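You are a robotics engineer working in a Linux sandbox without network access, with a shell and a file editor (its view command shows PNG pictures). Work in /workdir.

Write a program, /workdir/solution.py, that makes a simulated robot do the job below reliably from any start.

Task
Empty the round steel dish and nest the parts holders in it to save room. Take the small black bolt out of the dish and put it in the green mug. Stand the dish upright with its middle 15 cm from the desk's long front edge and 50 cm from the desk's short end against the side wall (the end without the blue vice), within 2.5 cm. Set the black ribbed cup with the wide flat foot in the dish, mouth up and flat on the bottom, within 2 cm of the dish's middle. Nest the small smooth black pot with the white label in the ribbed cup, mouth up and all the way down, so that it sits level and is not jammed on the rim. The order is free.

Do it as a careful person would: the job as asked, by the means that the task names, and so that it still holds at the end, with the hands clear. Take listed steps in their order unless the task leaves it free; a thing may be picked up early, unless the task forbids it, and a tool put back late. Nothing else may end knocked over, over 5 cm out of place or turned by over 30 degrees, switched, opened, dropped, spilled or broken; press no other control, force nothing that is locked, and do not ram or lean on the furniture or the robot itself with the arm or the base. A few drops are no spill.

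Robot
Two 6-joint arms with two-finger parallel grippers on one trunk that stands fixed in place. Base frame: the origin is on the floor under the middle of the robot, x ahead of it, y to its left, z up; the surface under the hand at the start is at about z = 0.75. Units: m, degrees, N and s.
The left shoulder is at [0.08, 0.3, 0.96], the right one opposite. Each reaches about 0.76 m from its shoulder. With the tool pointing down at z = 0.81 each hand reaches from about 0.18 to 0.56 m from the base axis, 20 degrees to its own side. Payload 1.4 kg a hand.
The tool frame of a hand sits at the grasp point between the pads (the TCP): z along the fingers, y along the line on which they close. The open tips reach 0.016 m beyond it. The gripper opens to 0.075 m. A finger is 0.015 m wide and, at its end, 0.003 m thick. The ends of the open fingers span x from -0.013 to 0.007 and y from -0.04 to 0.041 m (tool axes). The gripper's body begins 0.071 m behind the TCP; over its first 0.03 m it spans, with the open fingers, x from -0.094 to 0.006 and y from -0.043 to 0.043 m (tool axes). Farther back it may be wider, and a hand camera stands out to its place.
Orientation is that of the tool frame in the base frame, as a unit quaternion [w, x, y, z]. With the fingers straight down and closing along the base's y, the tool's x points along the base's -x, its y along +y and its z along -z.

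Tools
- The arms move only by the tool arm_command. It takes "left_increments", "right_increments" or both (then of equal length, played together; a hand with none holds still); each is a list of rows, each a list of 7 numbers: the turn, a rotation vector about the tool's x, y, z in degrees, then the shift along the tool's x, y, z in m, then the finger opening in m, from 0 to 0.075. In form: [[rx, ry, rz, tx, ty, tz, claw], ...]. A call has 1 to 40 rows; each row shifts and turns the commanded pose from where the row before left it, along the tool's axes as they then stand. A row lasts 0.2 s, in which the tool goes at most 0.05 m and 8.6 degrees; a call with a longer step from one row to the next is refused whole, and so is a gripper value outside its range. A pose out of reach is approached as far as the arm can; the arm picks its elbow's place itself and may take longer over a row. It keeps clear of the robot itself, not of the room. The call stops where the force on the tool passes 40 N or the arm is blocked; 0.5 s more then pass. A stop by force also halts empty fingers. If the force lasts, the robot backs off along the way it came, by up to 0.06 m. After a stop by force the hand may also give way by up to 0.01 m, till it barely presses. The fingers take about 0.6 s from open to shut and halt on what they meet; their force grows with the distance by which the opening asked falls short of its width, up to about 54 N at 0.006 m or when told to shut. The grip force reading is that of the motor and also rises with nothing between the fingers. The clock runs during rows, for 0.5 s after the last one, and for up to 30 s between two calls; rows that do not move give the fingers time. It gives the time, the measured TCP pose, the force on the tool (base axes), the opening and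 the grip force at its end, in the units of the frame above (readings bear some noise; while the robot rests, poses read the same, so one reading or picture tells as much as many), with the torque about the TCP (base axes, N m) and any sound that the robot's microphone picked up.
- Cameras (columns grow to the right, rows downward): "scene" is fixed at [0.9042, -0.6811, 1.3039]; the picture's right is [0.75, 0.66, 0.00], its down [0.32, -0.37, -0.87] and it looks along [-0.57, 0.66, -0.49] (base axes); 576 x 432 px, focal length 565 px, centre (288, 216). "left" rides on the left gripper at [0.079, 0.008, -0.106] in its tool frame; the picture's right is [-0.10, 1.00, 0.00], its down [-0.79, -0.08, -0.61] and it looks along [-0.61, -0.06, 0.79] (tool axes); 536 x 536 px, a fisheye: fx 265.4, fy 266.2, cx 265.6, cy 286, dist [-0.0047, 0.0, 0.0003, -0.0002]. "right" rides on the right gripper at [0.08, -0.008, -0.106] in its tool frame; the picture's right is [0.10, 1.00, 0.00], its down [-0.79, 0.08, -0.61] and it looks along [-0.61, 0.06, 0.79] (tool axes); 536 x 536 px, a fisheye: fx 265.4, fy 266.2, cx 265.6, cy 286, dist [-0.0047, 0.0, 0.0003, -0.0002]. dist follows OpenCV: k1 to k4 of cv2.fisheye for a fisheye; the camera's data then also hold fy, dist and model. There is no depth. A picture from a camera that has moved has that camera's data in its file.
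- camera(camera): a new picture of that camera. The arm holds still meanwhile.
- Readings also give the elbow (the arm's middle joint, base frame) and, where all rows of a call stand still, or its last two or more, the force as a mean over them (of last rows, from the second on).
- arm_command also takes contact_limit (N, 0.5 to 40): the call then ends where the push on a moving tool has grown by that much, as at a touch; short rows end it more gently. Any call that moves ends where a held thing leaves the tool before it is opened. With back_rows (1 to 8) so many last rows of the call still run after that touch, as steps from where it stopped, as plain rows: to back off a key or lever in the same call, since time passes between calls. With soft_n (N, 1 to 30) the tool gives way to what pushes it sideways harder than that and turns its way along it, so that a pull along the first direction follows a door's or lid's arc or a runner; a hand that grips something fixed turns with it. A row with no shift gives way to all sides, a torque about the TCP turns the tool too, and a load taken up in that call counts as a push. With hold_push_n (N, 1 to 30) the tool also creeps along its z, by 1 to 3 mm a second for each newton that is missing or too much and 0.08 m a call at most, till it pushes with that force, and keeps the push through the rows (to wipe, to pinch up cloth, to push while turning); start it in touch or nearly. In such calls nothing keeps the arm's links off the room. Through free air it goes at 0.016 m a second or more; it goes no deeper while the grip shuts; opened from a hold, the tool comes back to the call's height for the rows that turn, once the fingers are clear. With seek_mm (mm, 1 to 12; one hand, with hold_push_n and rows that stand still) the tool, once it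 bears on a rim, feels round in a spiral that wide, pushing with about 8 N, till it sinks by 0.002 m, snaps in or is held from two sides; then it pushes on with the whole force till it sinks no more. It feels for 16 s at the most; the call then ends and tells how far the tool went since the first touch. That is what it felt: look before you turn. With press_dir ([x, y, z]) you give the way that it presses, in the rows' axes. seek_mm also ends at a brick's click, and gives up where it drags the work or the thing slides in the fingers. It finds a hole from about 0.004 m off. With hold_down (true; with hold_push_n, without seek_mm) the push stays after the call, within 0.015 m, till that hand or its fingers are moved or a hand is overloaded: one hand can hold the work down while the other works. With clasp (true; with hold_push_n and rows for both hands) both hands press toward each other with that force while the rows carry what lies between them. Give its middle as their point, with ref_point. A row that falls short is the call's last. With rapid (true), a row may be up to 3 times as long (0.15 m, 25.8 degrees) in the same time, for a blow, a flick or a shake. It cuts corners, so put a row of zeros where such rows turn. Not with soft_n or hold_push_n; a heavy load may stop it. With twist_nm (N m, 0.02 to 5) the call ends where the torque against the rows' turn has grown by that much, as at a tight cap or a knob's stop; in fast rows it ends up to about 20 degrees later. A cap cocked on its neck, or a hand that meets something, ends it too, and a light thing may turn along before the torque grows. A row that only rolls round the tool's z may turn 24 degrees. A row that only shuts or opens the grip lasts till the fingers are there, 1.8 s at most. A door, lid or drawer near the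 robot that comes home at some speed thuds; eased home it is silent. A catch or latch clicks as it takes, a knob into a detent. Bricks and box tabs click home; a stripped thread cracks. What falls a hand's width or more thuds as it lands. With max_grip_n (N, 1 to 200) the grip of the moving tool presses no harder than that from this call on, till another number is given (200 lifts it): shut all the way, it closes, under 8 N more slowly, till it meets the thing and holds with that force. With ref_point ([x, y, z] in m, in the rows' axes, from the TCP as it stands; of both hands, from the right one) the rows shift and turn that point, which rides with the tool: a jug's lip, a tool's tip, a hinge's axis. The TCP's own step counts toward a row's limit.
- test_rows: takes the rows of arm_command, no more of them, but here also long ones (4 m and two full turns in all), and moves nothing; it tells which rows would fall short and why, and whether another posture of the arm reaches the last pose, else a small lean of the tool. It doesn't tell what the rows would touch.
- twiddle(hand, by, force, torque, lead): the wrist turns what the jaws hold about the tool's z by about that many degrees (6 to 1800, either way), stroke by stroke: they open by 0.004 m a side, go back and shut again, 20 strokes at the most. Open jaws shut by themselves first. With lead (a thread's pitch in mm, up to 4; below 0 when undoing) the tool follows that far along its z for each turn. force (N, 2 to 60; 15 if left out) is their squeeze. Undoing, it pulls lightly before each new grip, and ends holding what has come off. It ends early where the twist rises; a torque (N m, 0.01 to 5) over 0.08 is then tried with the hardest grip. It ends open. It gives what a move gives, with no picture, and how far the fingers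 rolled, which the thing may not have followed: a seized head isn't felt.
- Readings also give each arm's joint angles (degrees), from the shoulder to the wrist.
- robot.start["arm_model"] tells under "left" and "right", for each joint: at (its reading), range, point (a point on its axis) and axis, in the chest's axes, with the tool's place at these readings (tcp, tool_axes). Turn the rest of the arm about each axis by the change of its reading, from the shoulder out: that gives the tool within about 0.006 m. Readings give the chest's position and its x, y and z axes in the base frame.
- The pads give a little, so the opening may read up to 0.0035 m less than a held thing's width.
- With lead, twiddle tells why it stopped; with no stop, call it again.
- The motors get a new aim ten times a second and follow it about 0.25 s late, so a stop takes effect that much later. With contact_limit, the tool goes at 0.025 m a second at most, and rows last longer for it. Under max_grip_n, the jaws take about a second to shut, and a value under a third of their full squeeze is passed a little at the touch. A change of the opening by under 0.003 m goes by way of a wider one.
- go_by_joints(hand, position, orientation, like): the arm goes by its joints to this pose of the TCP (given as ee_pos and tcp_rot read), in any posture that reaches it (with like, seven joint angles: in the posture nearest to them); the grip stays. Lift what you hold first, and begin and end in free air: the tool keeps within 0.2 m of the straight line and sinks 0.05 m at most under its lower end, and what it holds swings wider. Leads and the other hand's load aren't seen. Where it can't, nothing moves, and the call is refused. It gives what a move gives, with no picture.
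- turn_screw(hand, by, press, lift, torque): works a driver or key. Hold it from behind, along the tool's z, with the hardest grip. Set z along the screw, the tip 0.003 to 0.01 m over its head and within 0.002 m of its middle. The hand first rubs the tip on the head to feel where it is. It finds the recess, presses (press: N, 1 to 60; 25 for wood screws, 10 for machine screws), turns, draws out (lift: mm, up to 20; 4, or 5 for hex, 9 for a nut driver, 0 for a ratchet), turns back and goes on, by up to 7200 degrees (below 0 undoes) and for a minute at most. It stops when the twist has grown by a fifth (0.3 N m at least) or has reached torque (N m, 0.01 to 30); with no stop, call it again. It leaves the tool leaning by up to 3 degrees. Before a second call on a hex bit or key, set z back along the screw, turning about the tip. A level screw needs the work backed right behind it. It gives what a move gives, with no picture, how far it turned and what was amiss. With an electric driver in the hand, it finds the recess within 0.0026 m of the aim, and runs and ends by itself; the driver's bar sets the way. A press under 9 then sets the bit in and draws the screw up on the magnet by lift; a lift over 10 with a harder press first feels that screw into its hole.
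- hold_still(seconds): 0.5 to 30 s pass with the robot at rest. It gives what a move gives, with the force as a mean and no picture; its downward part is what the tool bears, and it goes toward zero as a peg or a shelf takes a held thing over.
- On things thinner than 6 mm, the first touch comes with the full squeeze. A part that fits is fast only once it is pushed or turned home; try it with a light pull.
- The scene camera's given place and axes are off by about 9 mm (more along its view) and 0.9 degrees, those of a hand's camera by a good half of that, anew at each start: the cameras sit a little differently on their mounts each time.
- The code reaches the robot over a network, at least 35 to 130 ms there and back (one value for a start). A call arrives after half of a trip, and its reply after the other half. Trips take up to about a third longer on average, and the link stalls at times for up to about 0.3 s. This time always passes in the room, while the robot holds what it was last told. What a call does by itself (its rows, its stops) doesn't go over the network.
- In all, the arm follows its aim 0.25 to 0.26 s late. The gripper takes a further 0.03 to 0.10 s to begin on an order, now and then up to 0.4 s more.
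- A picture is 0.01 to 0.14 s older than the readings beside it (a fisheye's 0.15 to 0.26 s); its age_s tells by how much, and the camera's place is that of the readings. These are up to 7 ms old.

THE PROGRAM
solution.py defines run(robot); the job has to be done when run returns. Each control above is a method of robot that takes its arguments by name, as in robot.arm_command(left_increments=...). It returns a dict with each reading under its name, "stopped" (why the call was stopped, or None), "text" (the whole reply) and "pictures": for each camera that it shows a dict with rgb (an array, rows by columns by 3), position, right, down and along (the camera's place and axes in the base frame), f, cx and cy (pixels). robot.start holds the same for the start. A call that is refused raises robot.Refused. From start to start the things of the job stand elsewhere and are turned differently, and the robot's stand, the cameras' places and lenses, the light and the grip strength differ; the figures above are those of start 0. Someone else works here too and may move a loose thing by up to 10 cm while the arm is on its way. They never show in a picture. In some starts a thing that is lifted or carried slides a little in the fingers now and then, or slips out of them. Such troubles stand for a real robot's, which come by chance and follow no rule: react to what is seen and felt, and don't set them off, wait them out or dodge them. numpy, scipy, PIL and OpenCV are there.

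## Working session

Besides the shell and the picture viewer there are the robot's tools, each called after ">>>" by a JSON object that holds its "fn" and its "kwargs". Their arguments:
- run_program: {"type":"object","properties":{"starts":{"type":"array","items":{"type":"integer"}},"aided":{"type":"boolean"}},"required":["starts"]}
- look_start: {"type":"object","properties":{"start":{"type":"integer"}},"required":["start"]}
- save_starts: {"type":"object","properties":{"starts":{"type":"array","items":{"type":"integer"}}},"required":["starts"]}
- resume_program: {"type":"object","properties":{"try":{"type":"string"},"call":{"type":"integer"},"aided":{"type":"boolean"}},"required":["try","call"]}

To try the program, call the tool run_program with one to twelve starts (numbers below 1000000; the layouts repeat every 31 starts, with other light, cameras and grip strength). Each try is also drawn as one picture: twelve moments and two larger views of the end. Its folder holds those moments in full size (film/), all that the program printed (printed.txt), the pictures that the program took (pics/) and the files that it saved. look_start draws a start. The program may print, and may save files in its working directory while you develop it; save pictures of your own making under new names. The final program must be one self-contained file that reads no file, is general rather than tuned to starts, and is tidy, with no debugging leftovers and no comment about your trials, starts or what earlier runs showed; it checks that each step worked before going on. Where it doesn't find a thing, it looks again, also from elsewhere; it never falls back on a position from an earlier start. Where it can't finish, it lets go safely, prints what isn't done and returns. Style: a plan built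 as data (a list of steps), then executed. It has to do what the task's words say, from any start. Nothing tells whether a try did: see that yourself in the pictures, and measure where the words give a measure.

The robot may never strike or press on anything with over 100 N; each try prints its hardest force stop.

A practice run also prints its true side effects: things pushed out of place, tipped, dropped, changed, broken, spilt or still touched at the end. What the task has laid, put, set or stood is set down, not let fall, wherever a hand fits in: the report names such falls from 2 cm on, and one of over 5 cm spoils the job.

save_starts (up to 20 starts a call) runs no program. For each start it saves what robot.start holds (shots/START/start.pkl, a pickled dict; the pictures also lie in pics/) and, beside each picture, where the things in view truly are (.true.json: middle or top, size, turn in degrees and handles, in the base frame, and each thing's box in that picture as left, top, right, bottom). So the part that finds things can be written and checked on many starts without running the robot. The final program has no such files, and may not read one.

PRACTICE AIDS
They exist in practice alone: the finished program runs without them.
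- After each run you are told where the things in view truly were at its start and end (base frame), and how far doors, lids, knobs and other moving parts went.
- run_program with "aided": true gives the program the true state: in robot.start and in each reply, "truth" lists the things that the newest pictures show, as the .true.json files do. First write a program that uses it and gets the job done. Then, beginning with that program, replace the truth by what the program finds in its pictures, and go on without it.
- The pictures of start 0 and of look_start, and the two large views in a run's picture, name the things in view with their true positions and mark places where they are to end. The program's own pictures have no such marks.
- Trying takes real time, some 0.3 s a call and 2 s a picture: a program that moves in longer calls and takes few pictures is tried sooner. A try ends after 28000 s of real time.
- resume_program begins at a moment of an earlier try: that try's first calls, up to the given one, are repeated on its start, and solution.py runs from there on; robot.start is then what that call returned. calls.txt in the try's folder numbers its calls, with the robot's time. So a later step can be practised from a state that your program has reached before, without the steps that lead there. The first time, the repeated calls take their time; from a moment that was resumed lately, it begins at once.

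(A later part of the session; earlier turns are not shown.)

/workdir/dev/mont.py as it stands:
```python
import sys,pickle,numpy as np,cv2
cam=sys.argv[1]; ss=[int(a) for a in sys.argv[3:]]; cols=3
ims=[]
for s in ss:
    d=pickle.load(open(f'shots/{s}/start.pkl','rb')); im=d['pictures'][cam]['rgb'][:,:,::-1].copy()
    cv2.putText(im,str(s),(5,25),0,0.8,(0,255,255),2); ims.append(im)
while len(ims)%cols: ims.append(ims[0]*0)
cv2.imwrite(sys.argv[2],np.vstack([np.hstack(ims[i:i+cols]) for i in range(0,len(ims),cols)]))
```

View /workdir/dev/m1.png

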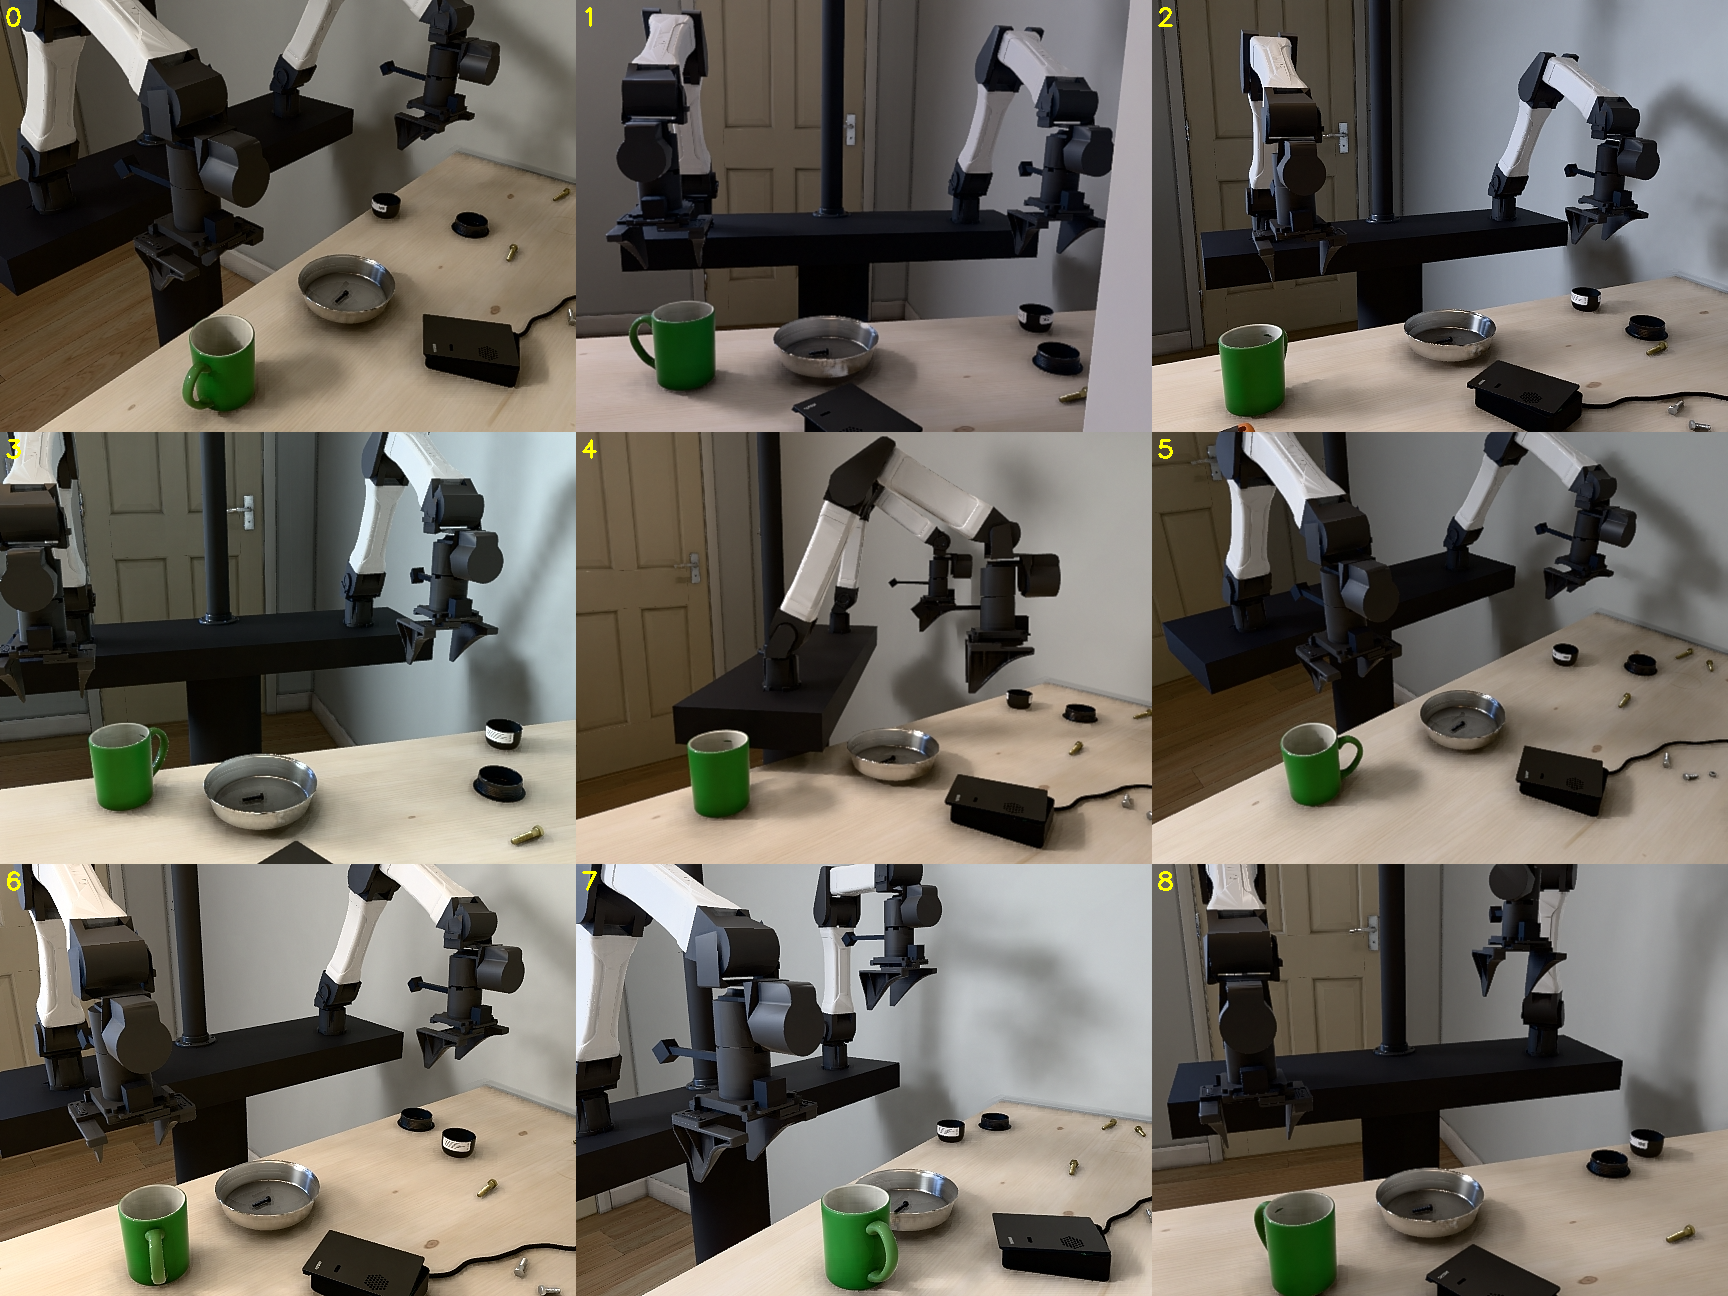

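View /workdir/dev/m2.png

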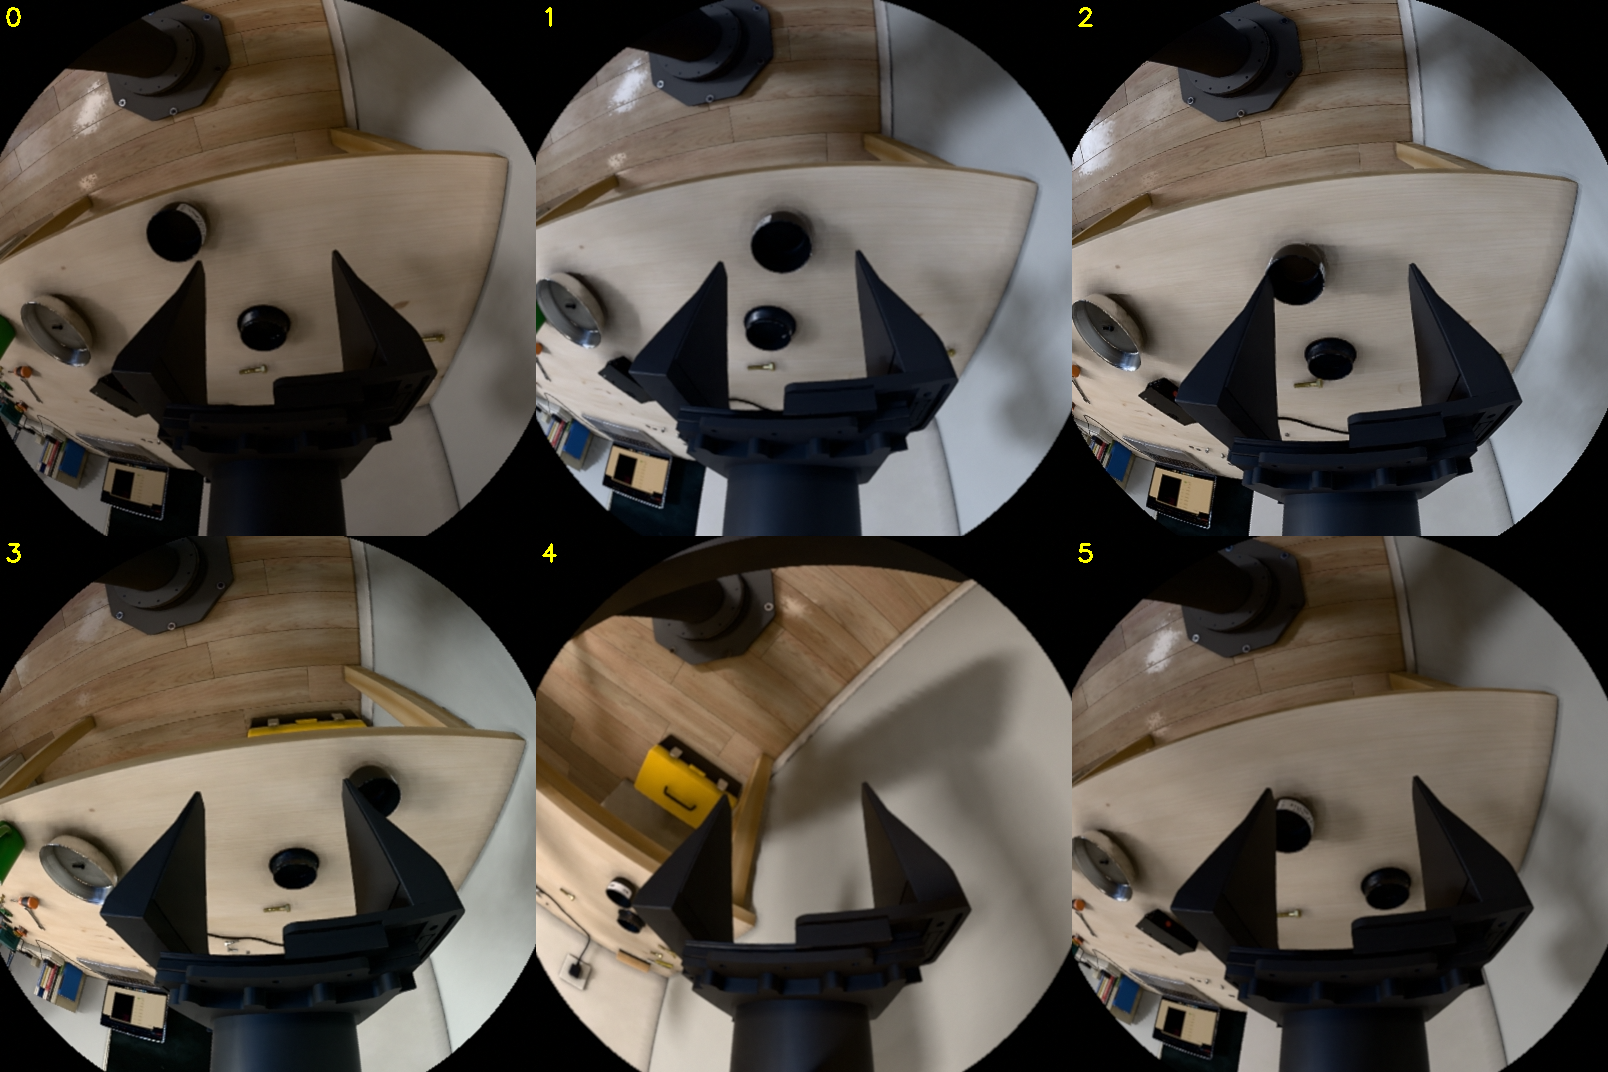

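```bash
cd /workdir; cat > dev/summ2.py <<'E'
import json,pickle,glob,numpy as np
np.set_printoptions(precision=3,suppress=True)
for s in range(40):
    d=pickle.load(open(f'shots/{s}/start.pkl','rb'))
    p=d['pictures']
    print(s,p['scene']['position'],p['scene']['along'],p['scene']['f'],np.array(d['left_ee_pos']),np.array(d['left_tcp_rot']),np.array(d['right_ee_pos']),np.array(d['right_tcp_rot']),p['left']['f'],p['left']['cx'],p['left']['cy'],p['left']['rgb'].shape, d['chest position'][2])
E
python3 dev/summ2.py;  python3 dev/mont.py scene dev/m1.png 9 10 11 12 13 14 15 16 17 18 19 20; python3 dev/mont.py right dev/m2.png 1 3 4 7 8 10
```

```text
0 [ 0.904 -0.681  1.304] [-0.572  0.658 -0.489] 564.7 [0.398 0.298 0.886] [0.003 0.006 1.    0.002] [ 0.397 -0.303  0.885] [ 0.     0.     1.    -0.003] 265.4 265.6 286.0 (536, 536, 3) 0.96
1 [ 1.233 -0.173  1.126] [-0.966  0.161 -0.204] 542.7 [0.398 0.302 0.886] [0.002 0.002 1.    0.003] [ 0.398 -0.302  0.885] [ 0.002 -0.001  1.    -0.003] 265.4 265.6 286.0 (536, 536, 3) 0.96
2 [ 1.226 -0.428  1.133] [-0.893  0.403 -0.203] 530.6 [0.399 0.298 0.885] [ 0.004  0.004  1.    -0.003] [ 0.397 -0.3    0.884] [ 0.    -0.004  1.    -0.003] 265.4 265.6 286.0 (536, 536, 3) 0.9599
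3 [ 1.226 -0.172  1.193] [-0.919  0.249 -0.306] 566.6 [0.393 0.3   0.89 ] [-0.009  0.005  1.     0.004] [ 0.394 -0.299  0.885] [-0.007 -0.004  1.    -0.003] 265.4 265.6 286.0 (536, 536, 3) 0.96
4 [ 0.315 -1.113  1.111] [-0.128  0.975 -0.181] 478.5 [0.306 0.302 0.884] [0.001 0.001 1.    0.003] [ 0.396 -0.299  0.884] [-0.003 -0.001  1.     0.006] 265.4 265.6 286.0 (536, 536, 3) 0.9601
5 [ 1.014 -0.664  1.294] [-0.653  0.612 -0.446] 494.8 [0.399 0.3   0.884] [0.003 0.004 1.    0.004] [ 0.397 -0.302  0.884] [ 0.    -0.002  1.    -0.002] 265.4 265.6 286.0 (536, 536, 3) 0.9599
6 [ 1.041 -0.481  1.213] [-0.77   0.521 -0.368] 553.7 [0.393 0.3   0.888] [-0.008  0.003  1.     0.004] [ 0.398 -0.302  0.885] [ 0.002 -0.002  1.    -0.003] 265.4 265.6 286.0 (536, 536, 3) 0.9601
7 [ 0.887 -0.654  1.113] [-0.597  0.773 -0.213] 518.8 [0.27  0.199 1.035] [ 0.005 -0.002  1.     0.002] [ 0.398 -0.3    0.884] [ 0.003 -0.005  1.    -0.004] 265.4 265.6 286.0 (536, 536, 3) 0.9599
8 [ 1.163 -0.303  1.194] [-0.902  0.306 -0.305] 593.5 [0.237 0.138 1.033] [0.    0.002 1.    0.003] [ 0.396 -0.299  0.884] [-0.002 -0.004  1.    -0.003] 265.4 265.6 286.0 (536, 536, 3) 0.96
9 [ 1.085 -0.492  1.134] [-0.832  0.509 -0.221] 590.9 [0.228 0.148 1.034] [ 0.     0.002  1.    -0.005] [ 0.397 -0.303  0.884] [-0.001  0.     1.    -0.003] 265.4 265.6 286.0 (536, 536, 3) 0.96
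10 [-0.14  -0.987  1.272] [ 0.368  0.817 -0.444] 579.9 [0.3   0.246 0.884] [0.002 0.001 1.    0.003] [ 0.278 -0.382  1.035] [ 0.003 -0.005  1.     0.001] 265.4 265.6 286.0 (536, 536, 3) 0.96
11 [ 1.032 -0.454  1.307] [-0.746  0.466 -0.476] 487.8 [0.227 0.154 1.034] [0.002 0.002 1.    0.002] [ 0.398 -0.299  0.885] [ 0.002 -0.005  1.    -0.003] 265.4 265.6 286.0 (536, 536, 3) 0.9599
12 [ 1.014 -0.732  1.156] [-0.701  0.659 -0.272] 550.2 [0.397 0.301 0.885] [0.001 0.002 1.    0.001] [ 0.398 -0.3    0.884] [0.002 0.    1.    0.003] 265.4 265.6 286.0 (536, 536, 3) 0.9599
13 [ 1.176 -0.232  1.24 ] [-0.865  0.342 -0.368] 524.2 [0.397 0.297 0.885] [ 0.     0.005  1.    -0.002] [ 0.398 -0.299  0.884] [ 0.002 -0.005  1.    -0.003] 265.4 265.6 286.0 (536, 536, 3) 0.9599
14 [ 0.734 -0.882  1.146] [-0.453  0.849 -0.271] 518.2 [0.397 0.301 0.885] [ 0.     0.     1.    -0.004] [ 0.397 -0.301  0.884] [ 0.    -0.003  1.    -0.003] 265.4 265.6 286.0 (536, 536, 3) 0.9601
15 [ 1.211 -0.272  1.186] [-0.889  0.34  -0.307] 546.9 [0.398 0.3   0.886] [0.002 0.004 1.    0.003] [ 0.398 -0.303  0.885] [ 0.003  0.     1.    -0.004] 265.4 265.6 286.0 (536, 536, 3) 0.9598
16 [ 1.147 -0.449  1.111] [-0.814  0.551 -0.183] 572.0 [0.229 0.146 1.034] [-0.002  0.002  1.    -0.003] [ 0.398 -0.303  0.884] [ 0.003  0.     1.    -0.004] 265.4 265.6 286.0 (536, 536, 3) 0.96
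17 [ 0.951 -0.62   1.099] [-0.696  0.699 -0.166] 537.4 [0.399 0.301 0.886] [0.004 0.003 1.    0.004] [ 0.399 -0.301  0.885] [ 0.003 -0.001  1.     0.003] 265.4 265.6 286.0 (536, 536, 3) 0.96
18 [ 1.078 -0.581  1.22 ] [-0.751  0.559 -0.353] 510.3 [0.23  0.147 1.035] [ 0.     0.001  1.    -0.004] [ 0.399 -0.302  0.884] [ 0.004 -0.001  1.    -0.003] 265.4 265.6 286.0 (536, 536, 3) 0.9601
19 [ 1.155 -0.354  1.192] [-0.851  0.428 -0.303] 581.5 [0.398 0.3   0.886] [0.003 0.005 1.    0.005] [ 0.397 -0.3    0.885] [0.    0.    1.    0.003] 265.4 265.6 286.0 (536, 536, 3) 0.9599
20 [ 1.271 -0.354  1.256] [-0.86   0.345 -0.376] 495.4 [0.396 0.299 0.885] [-0.002  0.003  1.    -0.004] [ 0.398 -0.3    0.884] [ 0.001 -0.004  1.    -0.003] 265.4 265.6 286.0 (536, 536, 3) 0.96
21 [ 1.101 -0.458  1.155] [-0.779  0.568 -0.266] 567.4 [0.237 0.134 1.035] [ 0.     0.001  1.    -0.005] [ 0.396 -0.301  0.884] [-0.003 -0.002  1.    -0.004] 265.4 265.6 286.0 (536, 536, 3) 0.9597
22 [ 1.203 -0.933  1.365] [-0.647  0.662 -0.377] 593.5 [0.398 0.301 0.886] [0.002 0.004 1.    0.004] [ 0.397 -0.301  0.884] [ 0.001 -0.001  1.     0.004] 265.4 265.6 286.0 (536, 536, 3) 0.9601
23 [ 1.031 -0.734  1.158] [-0.707  0.656 -0.264] 555.3 [0.397 0.303 0.886] [0.001 0.    1.    0.003] [ 0.398 -0.3    0.884] [ 0.001 -0.005  1.    -0.003] 265.4 265.6 286.0 (536, 536, 3) 0.9601
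24 [ 1.239 -0.249  1.181] [-0.911  0.299 -0.285] 526.5 [0.23  0.149 1.034] [0.003 0.001 1.    0.   ] [ 0.396 -0.3    0.884] [-0.003 -0.004  1.    -0.002] 265.4 265.6 286.0 (536, 536, 3) 0.9601
25 [ 1.175 -0.347  1.137] [-0.859  0.461 -0.225] 532.3 [0.235 0.138 1.034] [-0.002  0.001  1.    -0.004] [ 0.397 -0.3    0.884] [-0.001  0.     1.     0.004] 265.4 265.6 286.0 (536, 536, 3) 0.9601
26 [-0.031 -0.732  1.09 ] [ 0.499  0.835 -0.234] 593.5 [0.268 0.198 1.034] [ 0.002  0.002  1.    -0.003] [ 0.398 -0.3    0.884] [ 0.    -0.004  1.    -0.004] 265.4 265.6 286.0 (536, 536, 3) 0.9598
27 [ 1.127 -0.846  1.423] [-0.595  0.677 -0.432] 593.5 [0.236 0.134 1.034] [-0.002  0.002  1.    -0.004] [ 0.395 -0.301  0.885] [-0.004 -0.001  1.     0.002] 265.4 265.6 286.0 (536, 536, 3) 0.96
28 [ 1.152 -0.437  1.189] [-0.851  0.435 -0.294] 535.4 [0.231 0.144 1.035] [-0.001  0.001  1.    -0.005] [ 0.398 -0.301  0.884] [ 0.002 -0.003  1.    -0.003] 265.4 265.6 286.0 (536, 536, 3) 0.96
29 [ 0.105 -0.756  1.182] [ 0.305  0.879 -0.366] 593.5 [0.263 0.204 1.034] [ 0.001  0.001  1.    -0.005] [ 0.398 -0.3    0.884] [ 0.001 -0.004  1.    -0.003] 265.4 265.6 286.0 (536, 536, 3) 0.96
30 [ 1.147 -0.207  1.229] [-0.893  0.263 -0.364] 548.0 [0.399 0.299 0.884] [0.004 0.004 1.    0.001] [ 0.397 -0.301  0.884] [-0.001 -0.003  1.    -0.003] 265.4 265.6 286.0 (536, 536, 3) 0.9602
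31 [ 1.217 -0.205  1.265] [-0.909  0.175 -0.377] 517.7 [0.398 0.3   0.885] [0.002 0.004 1.    0.003] [ 0.397 -0.301  0.884] [ 0.    -0.003  1.    -0.003] 265.4 265.6 286.0 (536, 536, 3) 0.9601
32 [ 0.97  -0.589  1.233] [-0.625  0.669 -0.403] 556.3 [0.398 0.299 0.885] [0.002 0.005 1.    0.003] [ 0.398 -0.303  0.885] [ 0.002  0.     1.    -0.003] 265.4 265.6 286.0 (536, 536, 3) 0.9599
33 [ 0.587 -0.901  1.194] [-0.232  0.909 -0.346] 539.1 [0.399 0.298 0.884] [ 0.003  0.005  1.    -0.002] [ 0.398 -0.302  0.884] [ 0.001 -0.002  1.    -0.004] 265.4 265.6 286.0 (536, 536, 3) 0.96
34 [ 1.233 -0.811  1.154] [-0.681  0.711 -0.174] 593.5 [0.234 0.139 1.034] [-0.005  0.003  1.     0.001] [ 0.394 -0.301  0.885] [-0.006  0.     1.     0.002] 265.4 265.6 286.0 (536, 536, 3) 0.9601
35 [ 0.573 -1.02   1.227] [-0.355  0.87  -0.342] 453.8 [0.306 0.3   0.885] [ 0.002  0.001  1.    -0.004] [ 0.396 -0.299  0.884] [-0.003 -0.001  1.     0.006] 265.4 265.6 286.0 (536, 536, 3) 0.96
36 [ 0.626 -0.881  1.257] [-0.313  0.848 -0.427] 545.5 [0.399 0.301 0.885] [0.004 0.004 1.    0.006] [ 0.397 -0.301  0.884] [-0.001 -0.001  1.     0.004] 265.4 265.6 286.0 (536, 536, 3) 0.9599
37 [ 1.054 -0.407  1.29 ] [-0.776  0.416 -0.474] 579.9 [0.394 0.3   0.888] [-0.007  0.003  1.     0.004] [ 0.398 -0.302  0.885] [ 0.002 -0.002  1.    -0.003] 265.4 265.6 286.0 (536, 536, 3) 0.96
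38 [ 0.998 -0.524  1.24 ] [-0.683  0.599 -0.418] 548.6 [0.236 0.14  1.034] [ 0.005 -0.001  1.     0.   ] [ 0.398 -0.3    0.884] [ 0.003 -0.004  1.    -0.004] 265.4 265.6 286.0 (536, 536, 3) 0.96
39 [ 1.035 -0.545  1.108] [-0.781  0.594 -0.194] 543.9 [0.232 0.142 1.034] [-0.001  0.002  1.    -0.004] [ 0.397 -0.303  0.884] [ 0.     0.001  1.    -0.003] 265.4 265.6 286.0 (536, 536, 3) 0.9598
```

View /workdir/dev/m1.png

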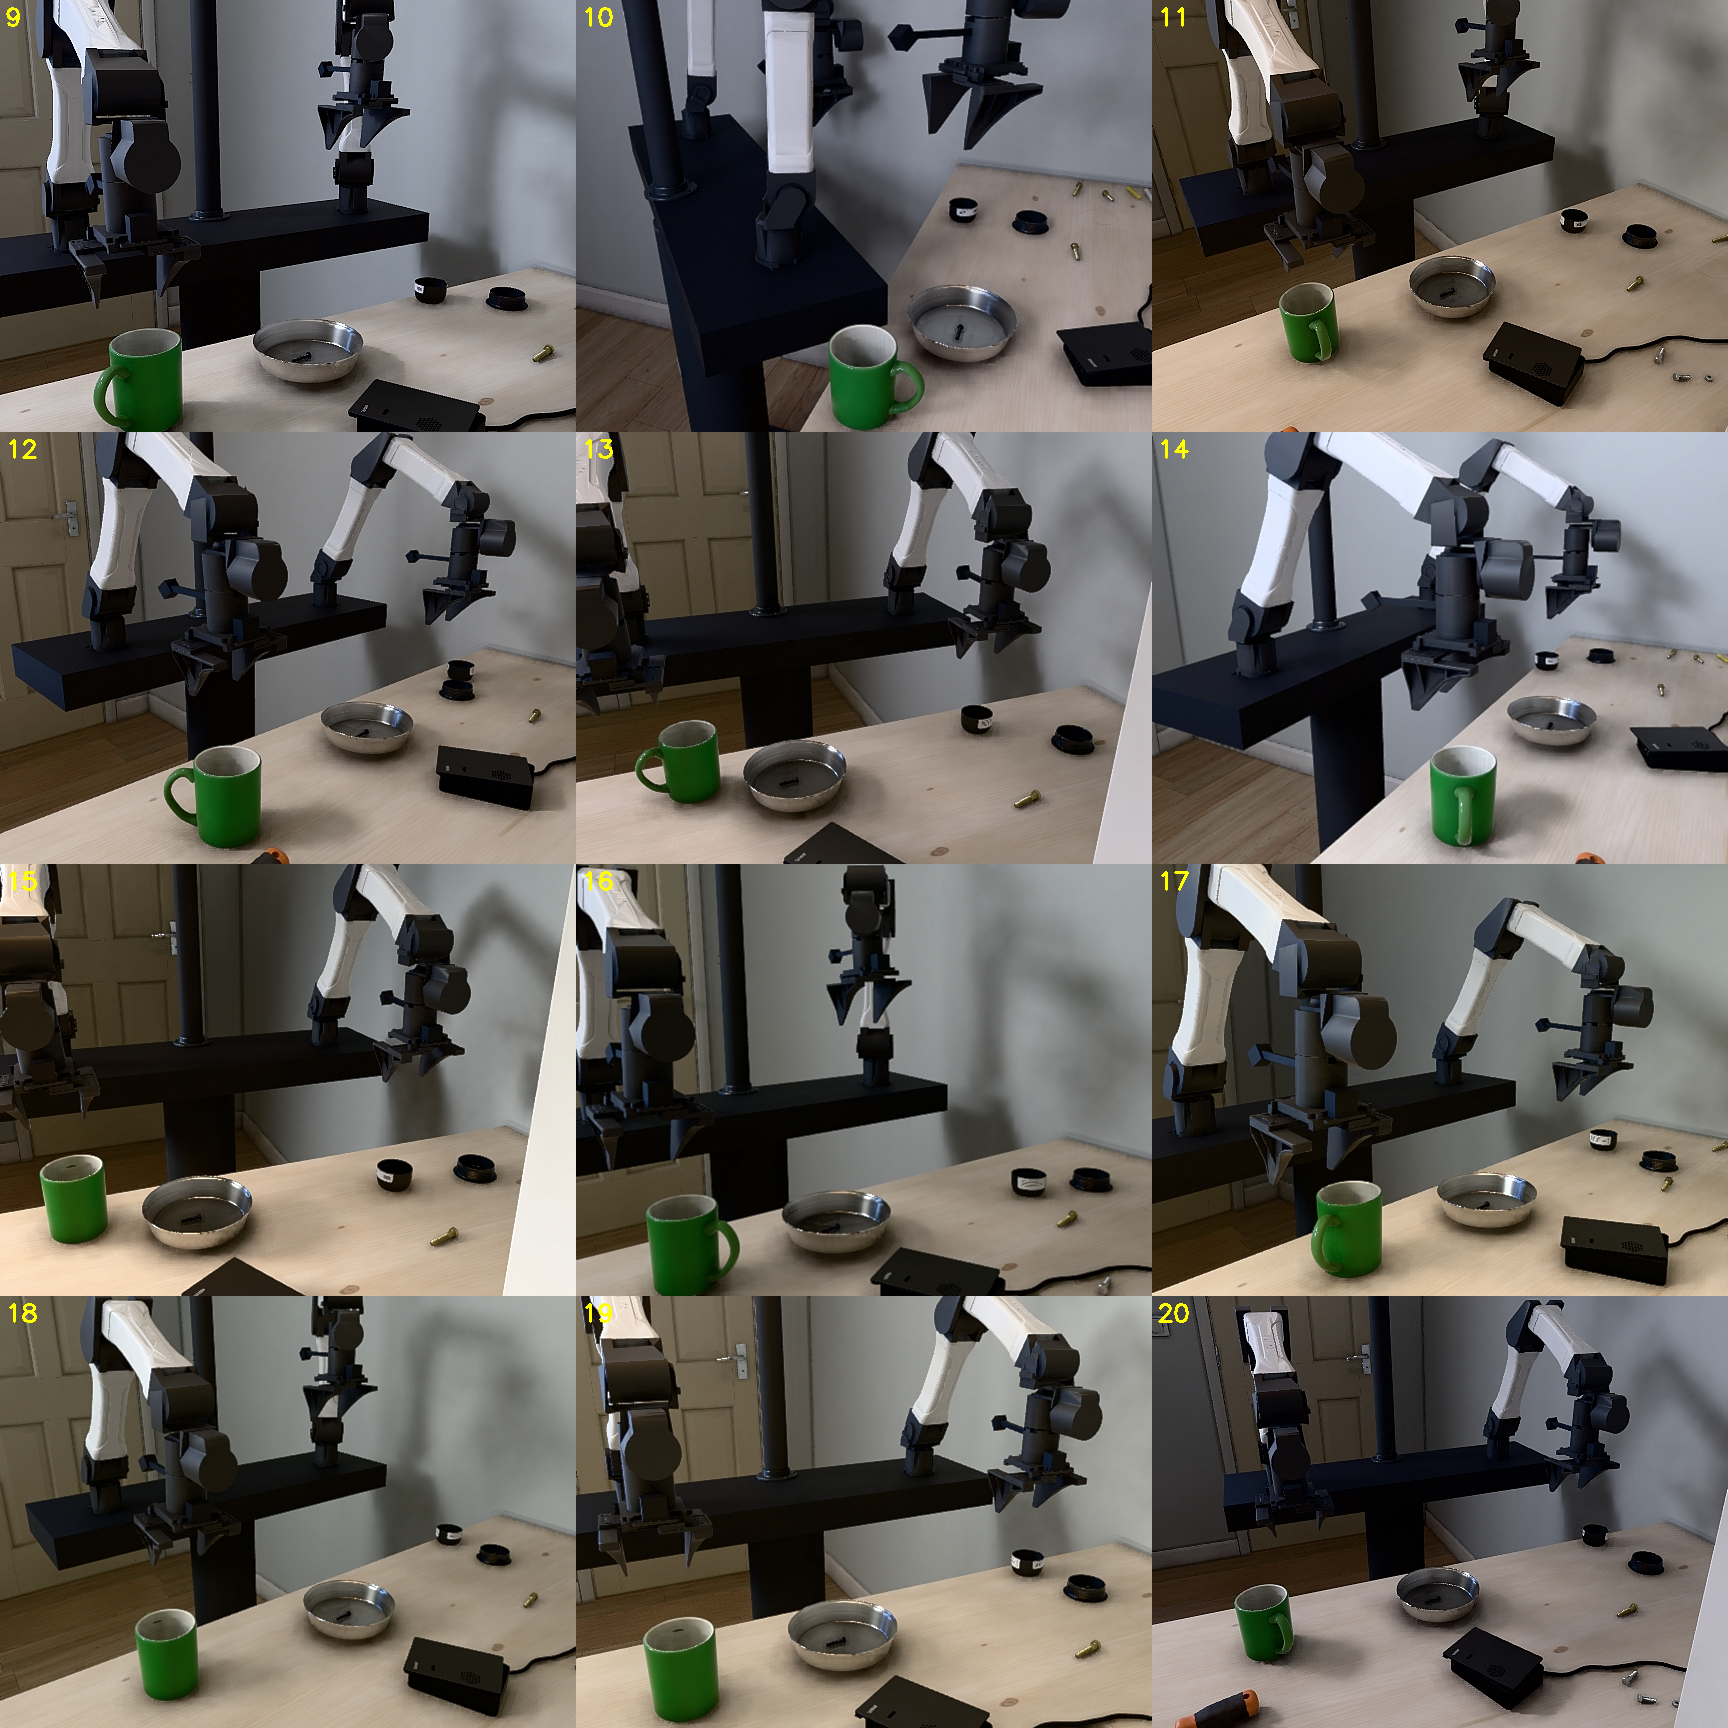

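View /workdir/dev/m2.png

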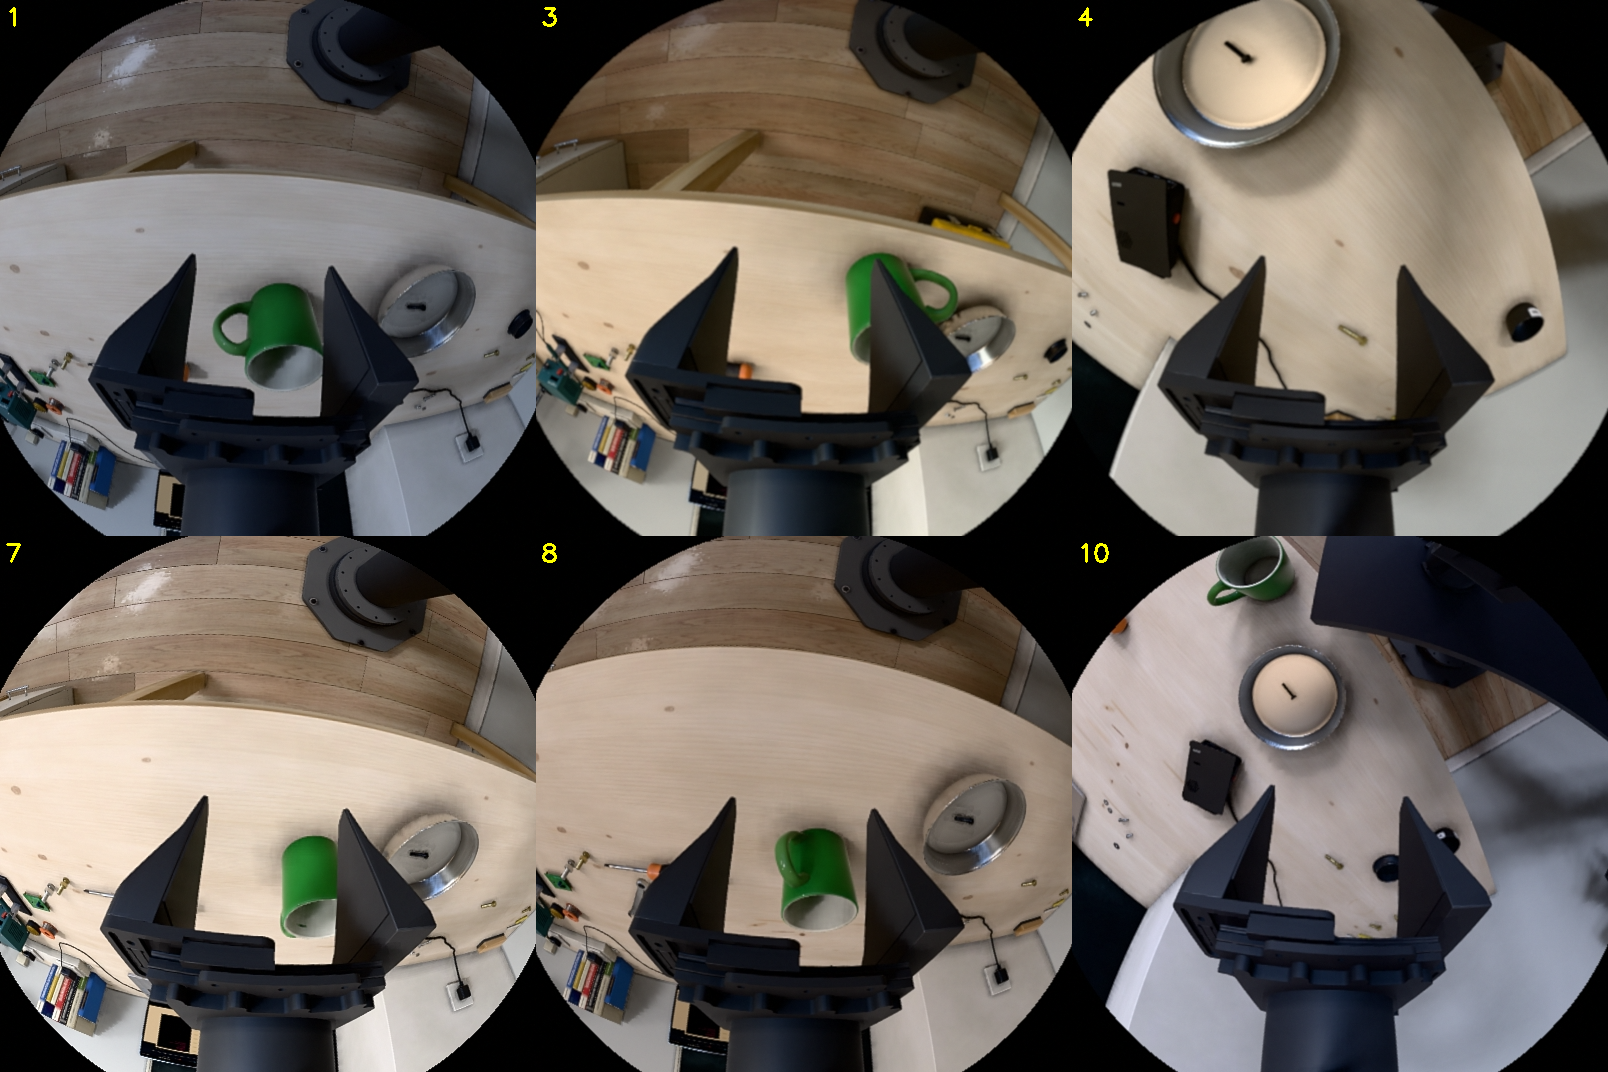

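>>> {"fn": "look_start", "kwargs": {"start": 4}}

```text
time: 0.0
left_ee_pos: [0.3064, 0.3017, 0.8844]
left_tcp_rot: [0.001, 0.001, 1.0, 0.003]
left_wrist_force: [-0.1, -0.7, 0.0]
left_torque: [0.03, -0.01, 0.02]
left_width: 0.0749
left_finger_force: 0.0
left_joint angles: [-0.1, 7.9, 0.0, 118.3, 53.6, 90.3, -0.3]
left_elbow: [0.1167, 0.3005, 1.2191]
right_ee_pos: [0.3959, -0.2994, 0.8841]
right_tcp_rot: [-0.003, -0.001, 1.0, 0.006]
right_wrist_force: [-0.2, -0.4, -0.5]
right_torque: [0.02, 0.0, 0.01]
right_width: 0.0748
right_finger_force: 0.1
right_joint angles: [-0.2, 26.8, 0.0, 93.4, 60.1, 89.3, -0.2]
right_elbow: [0.197, -0.2986, 1.1959]
chest position: [0.0002, 0.0001, 0.9601]
chest axes: [[1.0, 0.0, 0.0], [0.0, 1.0, 0.0], [0.0, 0.0, 1.0]]
pictures: runs/003_start4/pics/000_scene.png, runs/003_start4/pics/000_right.png, runs/003_start4/pics/000_left.png
```

View /workdir/runs/003_start4/pics/000_scene.png

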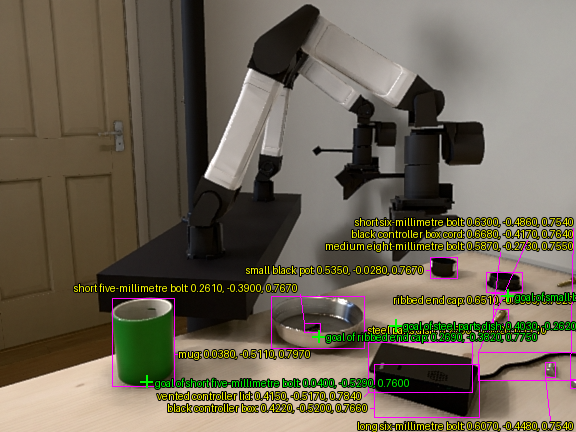

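```bash
cd /workdir; python3 - <<'E'
import json
for s in (4,10,0,3,6):
    T={}
    for c in ('scene','left','right'):
        for t in json.load(open(f'shots/{s}/pics/000_{c}.true.json'))['things']: T[t['name']]=t
    print(s)
    for k,t in T.items(): print('  ',k,{a:b for a,b in t.items() if a not in('name','box')})
E
python3 dev/mont.py scene dev/m1.png 21 22 23 24 25 26 27 28 29 30 33 35
```

```text
4
   short five-millimetre bolt {'centre': [0.261, -0.39, 0.767], 'size': [0.028, 0.009, 0.008], 'yaw': -135.0, 'tilt': 3, 'foot_top_z': [0.762, 0.772]}
   mug {'centre': [0.038, -0.511, 0.797], 'size': [0.116, 0.078, 0.095], 'yaw': 95.0, 'tilt': 0, 'foot_top_z': [0.75, 0.845], 'handles': [[0.033, -0.458, 0.805]]}
   steel parts dish {'centre': [0.269, -0.382, 0.771], 'size': [0.15, 0.146, 0.042], 'yaw': -135.0, 'tilt': 0, 'foot_top_z': [0.75, 0.792]}
   ribbed end cap {'centre': [0.651, -0.089, 0.762], 'size': [0.071, 0.071, 0.024], 'yaw': 102.0, 'tilt': 0, 'foot_top_z': [0.75, 0.774]}
   small black pot {'centre': [0.535, -0.028, 0.767], 'size': [0.057, 0.055, 0.035], 'yaw': 178.0, 'tilt': 0, 'foot_top_z': [0.75, 0.785]}
   controller power button {'centre': [0.416, -0.472, 0.768], 'handles': [[0.417, -0.47, 0.768]], 'moves': 'slides', 'axis': [-0.4, -0.92, 0.0], 'now': -0.0, 'shut_open': [0.0, 0.002]}
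   medium eight-millimetre bolt {'centre': [0.587, -0.273, 0.755], 'size': [0.045, 0.015, 0.013], 'yaw': -125.0, 'tilt': 4, 'foot_top_z': [0.748, 0.763]}
   vented controller lid {'centre': [0.415, -0.517, 0.784], 'size': [0.084, 0.122, 0.004], 'yaw': -106.0, 'tilt': 0, 'foot_top_z': [0.782, 0.786]}
   black controller box {'centre': [0.422, -0.52, 0.766], 'size': [0.08, 0.118, 0.032], 'yaw': -114.0, 'tilt': 0, 'foot_top_z': [0.75, 0.782]}
   long six-millimetre bolt {'centre': [0.607, -0.448, 0.754], 'size': [0.034, 0.012, 0.01], 'yaw': 65.0, 'tilt': 4, 'foot_top_z': [0.748, 0.76]}
   black controller box cord {'centre': [0.668, -0.417, 0.764], 'corners': [[0.821, -0.392, 0.8], [0.817, -0.386, 0.765], [0.458, -0.489, 0.758], [0.458, -0.489, 0.758]], 'top_z': 0.85}
   short six-millimetre bolt {'centre': [0.63, -0.486, 0.754], 'size': [0.024, 0.012, 0.01], 'yaw': 15.0, 'tilt': 6, 'foot_top_z': [0.748, 0.76]}
   controller plug {'centre': [0.826, -0.402, 0.88], 'size': [0.036, 0.04, 0.043], 'yaw': -135.0, 'tilt': 90, 'foot_top_z': [0.86, 0.9]}
10
   short five-millimetre bolt {'centre': [0.261, -0.46, 0.767], 'size': [0.028, 0.009, 0.008], 'yaw': -135.0, 'tilt': 3, 'foot_top_z': [0.762, 0.772]}
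   mug {'centre': [0.099, -0.53, 0.797], 'size': [0.116, 0.078, 0.095], 'yaw': -49.0, 'tilt': 0, 'foot_top_z': [0.75, 0.845], 'handles': [[0.134, -0.57, 0.805]]}
   steel parts dish {'centre': [0.269, -0.453, 0.771], 'size': [0.15, 0.146, 0.042], 'yaw': -135.0, 'tilt': 0, 'foot_top_z': [0.75, 0.792]}
   ribbed end cap {'centre': [0.584, -0.223, 0.762], 'size': [0.071, 0.071, 0.024], 'yaw': 114.0, 'tilt': 0, 'foot_top_z': [0.75, 0.774]}
   small black pot {'centre': [0.486, -0.135, 0.767], 'size': [0.057, 0.055, 0.035], 'yaw': -71.0, 'tilt': 0, 'foot_top_z': [0.75, 0.785]}
   vented controller lid {'centre': [0.415, -0.588, 0.784], 'size': [0.084, 0.122, 0.004], 'yaw': -106.0, 'tilt': 0, 'foot_top_z': [0.782, 0.786]}
   black controller box {'centre': [0.422, -0.59, 0.766], 'size': [0.08, 0.118, 0.032], 'yaw': -114.0, 'tilt': 0, 'foot_top_z': [0.75, 0.782]}
   medium eight-millimetre bolt {'centre': [0.587, -0.343, 0.755], 'size': [0.045, 0.015, 0.013], 'yaw': -125.0, 'tilt': 4, 'foot_top_z': [0.748, 0.763]}
0
   short five-millimetre bolt {'centre': [0.51, -0.091, 0.767], 'size': [0.028, 0.009, 0.008], 'yaw': -90.0, 'tilt': 3, 'foot_top_z': [0.762, 0.772]}
   mug {'centre': [0.502, -0.349, 0.797], 'size': [0.116, 0.078, 0.095], 'yaw': -79.0, 'tilt': 0, 'foot_top_z': [0.75, 0.845], 'handles': [[0.512, -0.401, 0.805]]}
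   steel parts dish {'centre': [0.51, -0.08, 0.771], 'size': [0.15, 0.146, 0.042], 'yaw': -90.0, 'tilt': 0, 'foot_top_z': [0.75, 0.792]}
   desk front strip {'top': [0.495, -0.55, 0.75], 'size': [2.2, 0.24], 'yaw': -90.0}
   ribbed end cap {'centre': [0.563, 0.26, 0.762], 'size': [0.071, 0.071, 0.024], 'yaw': 111.0, 'tilt': 0, 'foot_top_z': [0.75, 0.774]}
   small black pot {'centre': [0.405, 0.206, 0.767], 'size': [0.057, 0.055, 0.035], 'yaw': -80.0, 'tilt': 0, 'foot_top_z': [0.75, 0.785]}
   medium eight-millimetre bolt {'centre': [0.658, 0.223, 0.755], 'size': [0.045, 0.015, 0.013], 'yaw': -80.0, 'tilt': 4, 'foot_top_z': [0.748, 0.763]}
   cross screwdriver {'centre': [0.665, -0.5, 0.765], 'size': [0.204, 0.034, 0.031], 'yaw': -82.0, 'tilt': 0, 'foot_top_z': [0.75, 0.781], 'handles': [[0.657, -0.444, 0.765]]}
   long eight-millimetre bolt {'centre': [0.651, 0.513, 0.755], 'size': [0.055, 0.015, 0.013], 'yaw': -100.0, 'tilt': 3, 'foot_top_z': [0.747, 0.763]}
   short eight-millimetre bolt {'centre': [0.716, 0.499, 0.755], 'size': [0.035, 0.015, 0.013], 'yaw': -60.0, 'tilt': 5, 'foot_top_z': [0.748, 0.763]}
   vented controller lid {'centre': [0.709, -0.072, 0.784], 'size': [0.084, 0.122, 0.004], 'yaw': -61.0, 'tilt': 0, 'foot_top_z': [0.782, 0.786]}
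   black controller box {'centre': [0.716, -0.069, 0.766], 'size': [0.08, 0.118, 0.032], 'yaw': -69.0, 'tilt': 0, 'foot_top_z': [0.75, 0.782]}
   yellow bolt {'centre': [0.665, -0.64, 0.768], 'size': [0.015, 0.013, 0.035], 'yaw': -78.0, 'tilt': 0, 'foot_top_z': [0.75, 0.785]}
   yellow nut {'centre': [0.665, -0.64, 0.764], 'size': [0.015, 0.013, 0.006], 'yaw': -78.0, 'tilt': 0, 'foot_top_z': [0.76, 0.767]}
3
   short five-millimetre bolt {'centre': [0.56, -0.041, 0.767], 'size': [0.028, 0.009, 0.008], 'yaw': -90.0, 'tilt': 3, 'foot_top_z': [0.762, 0.772]}
   mug {'centre': [0.476, -0.192, 0.797], 'size': [0.116, 0.078, 0.095], 'yaw': 126.0, 'tilt': 0, 'foot_top_z': [0.75, 0.845], 'handles': [[0.445, -0.149, 0.805]]}
   steel parts dish {'centre': [0.56, -0.03, 0.771], 'size': [0.15, 0.146, 0.042], 'yaw': -90.0, 'tilt': 0, 'foot_top_z': [0.75, 0.792]}
   desk front strip {'top': [0.545, -0.5, 0.75], 'size': [2.2, 0.24], 'yaw': -90.0}
   ribbed end cap {'centre': [0.599, 0.308, 0.762], 'size': [0.071, 0.071, 0.024], 'yaw': -113.0, 'tilt': 0, 'foot_top_z': [0.75, 0.774]}
   small black pot {'centre': [0.476, 0.397, 0.767], 'size': [0.057, 0.055, 0.035], 'yaw': 121.0, 'tilt': 0, 'foot_top_z': [0.75, 0.785]}
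   medium eight-millimetre bolt {'centre': [0.708, 0.273, 0.755], 'size': [0.045, 0.015, 0.013], 'yaw': -80.0, 'tilt': 4, 'foot_top_z': [0.748, 0.763]}
   cross screwdriver {'centre': [0.715, -0.45, 0.765], 'size': [0.204, 0.034, 0.031], 'yaw': -82.0, 'tilt': 0, 'foot_top_z': [0.75, 0.781], 'handles': [[0.707, -0.394, 0.765]]}
   long eight-millimetre bolt {'centre': [0.701, 0.563, 0.755], 'size': [0.055, 0.015, 0.013], 'yaw': -100.0, 'tilt': 3, 'foot_top_z': [0.747, 0.763]}
   yellow bolt {'centre': [0.715, -0.59, 0.768], 'size': [0.015, 0.013, 0.035], 'yaw': -78.0, 'tilt': 0, 'foot_top_z': [0.75, 0.785]}
   yellow nut {'centre': [0.715, -0.59, 0.764], 'size': [0.015, 0.013, 0.006], 'yaw': -78.0, 'tilt': 0, 'foot_top_z': [0.76, 0.767]}
6
   short five-millimetre bolt {'centre': [0.46, -0.141, 0.767], 'size': [0.028, 0.009, 0.008], 'yaw': -90.0, 'tilt': 3, 'foot_top_z': [0.762, 0.772]}
   mug {'centre': [0.505, -0.314, 0.797], 'size': [0.116, 0.078, 0.095], 'yaw': -20.0, 'tilt': 0, 'foot_top_z': [0.75, 0.845], 'handles': [[0.555, -0.332, 0.805]]}
   steel parts dish {'centre': [0.46, -0.13, 0.771], 'size': [0.15, 0.146, 0.042], 'yaw': -90.0, 'tilt': 0, 'foot_top_z': [0.75, 0.792]}
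   desk front strip {'top': [0.445, -0.6, 0.75], 'size': [2.2, 0.24], 'yaw': -90.0}
   ribbed end cap {'centre': [0.378, 0.26, 0.762], 'size': [0.071, 0.071, 0.024], 'yaw': 174.0, 'tilt': 0, 'foot_top_z': [0.75, 0.774]}
   small black pot {'centre': [0.498, 0.237, 0.767], 'size': [0.057, 0.055, 0.035], 'yaw': 117.0, 'tilt': 0, 'foot_top_z': [0.75, 0.785]}
   medium eight-millimetre bolt {'centre': [0.608, 0.173, 0.755], 'size': [0.045, 0.015, 0.013], 'yaw': -80.0, 'tilt': 4, 'foot_top_z': [0.748, 0.763]}
   long eight-millimetre bolt {'centre': [0.601, 0.463, 0.755], 'size': [0.055, 0.015, 0.013], 'yaw': -100.0, 'tilt': 3, 'foot_top_z': [0.747, 0.763]}
   vented controller lid {'centre': [0.659, -0.122, 0.784], 'size': [0.084, 0.122, 0.004], 'yaw': -61.0, 'tilt': 0, 'foot_top_z': [0.782, 0.786]}
   short eight-millimetre bolt {'centre': [0.666, 0.449, 0.755], 'size': [0.035, 0.015, 0.013], 'yaw': -60.0, 'tilt': 5, 'foot_top_z': [0.748, 0.763]}
   cross screwdriver {'centre': [0.615, -0.55, 0.765], 'size': [0.204, 0.034, 0.031], 'yaw': -82.0, 'tilt': 0, 'foot_top_z': [0.75, 0.781], 'handles': [[0.607, -0.494, 0.765]]}
   black controller box {'centre': [0.666, -0.119, 0.766], 'size': [0.08, 0.118, 0.032], 'yaw': -69.0, 'tilt': 0, 'foot_top_z': [0.75, 0.782]}
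   chalk stub {'centre': [0.719, 0.488, 0.755], 'size': [0.054, 0.009, 0.009], 'yaw': -66.0, 'tilt': 0, 'foot_top_z': [0.75, 0.759]}
   chalk stick {'centre': [0.751, 0.478, 0.755], 'size': [0.074, 0.009, 0.009], 'yaw': -80.0, 'tilt': 0, 'foot_top_z': [0.75, 0.759]}
   black controller box cord {'centre': [0.767, 0.128, 0.764], 'corners': [[0.857, 0.253, 0.8], [0.851, 0.255, 0.765], [0.669, -0.072, 0.758], [0.669, -0.072, 0.758]], 'top_z': 0.85}
   long six-millimetre bolt {'centre': [0.745, 0.063, 0.754], 'size': [0.034, 0.012, 0.01], 'yaw': 110.0, 'tilt': 4, 'foot_top_z': [0.748, 0.76]}
```

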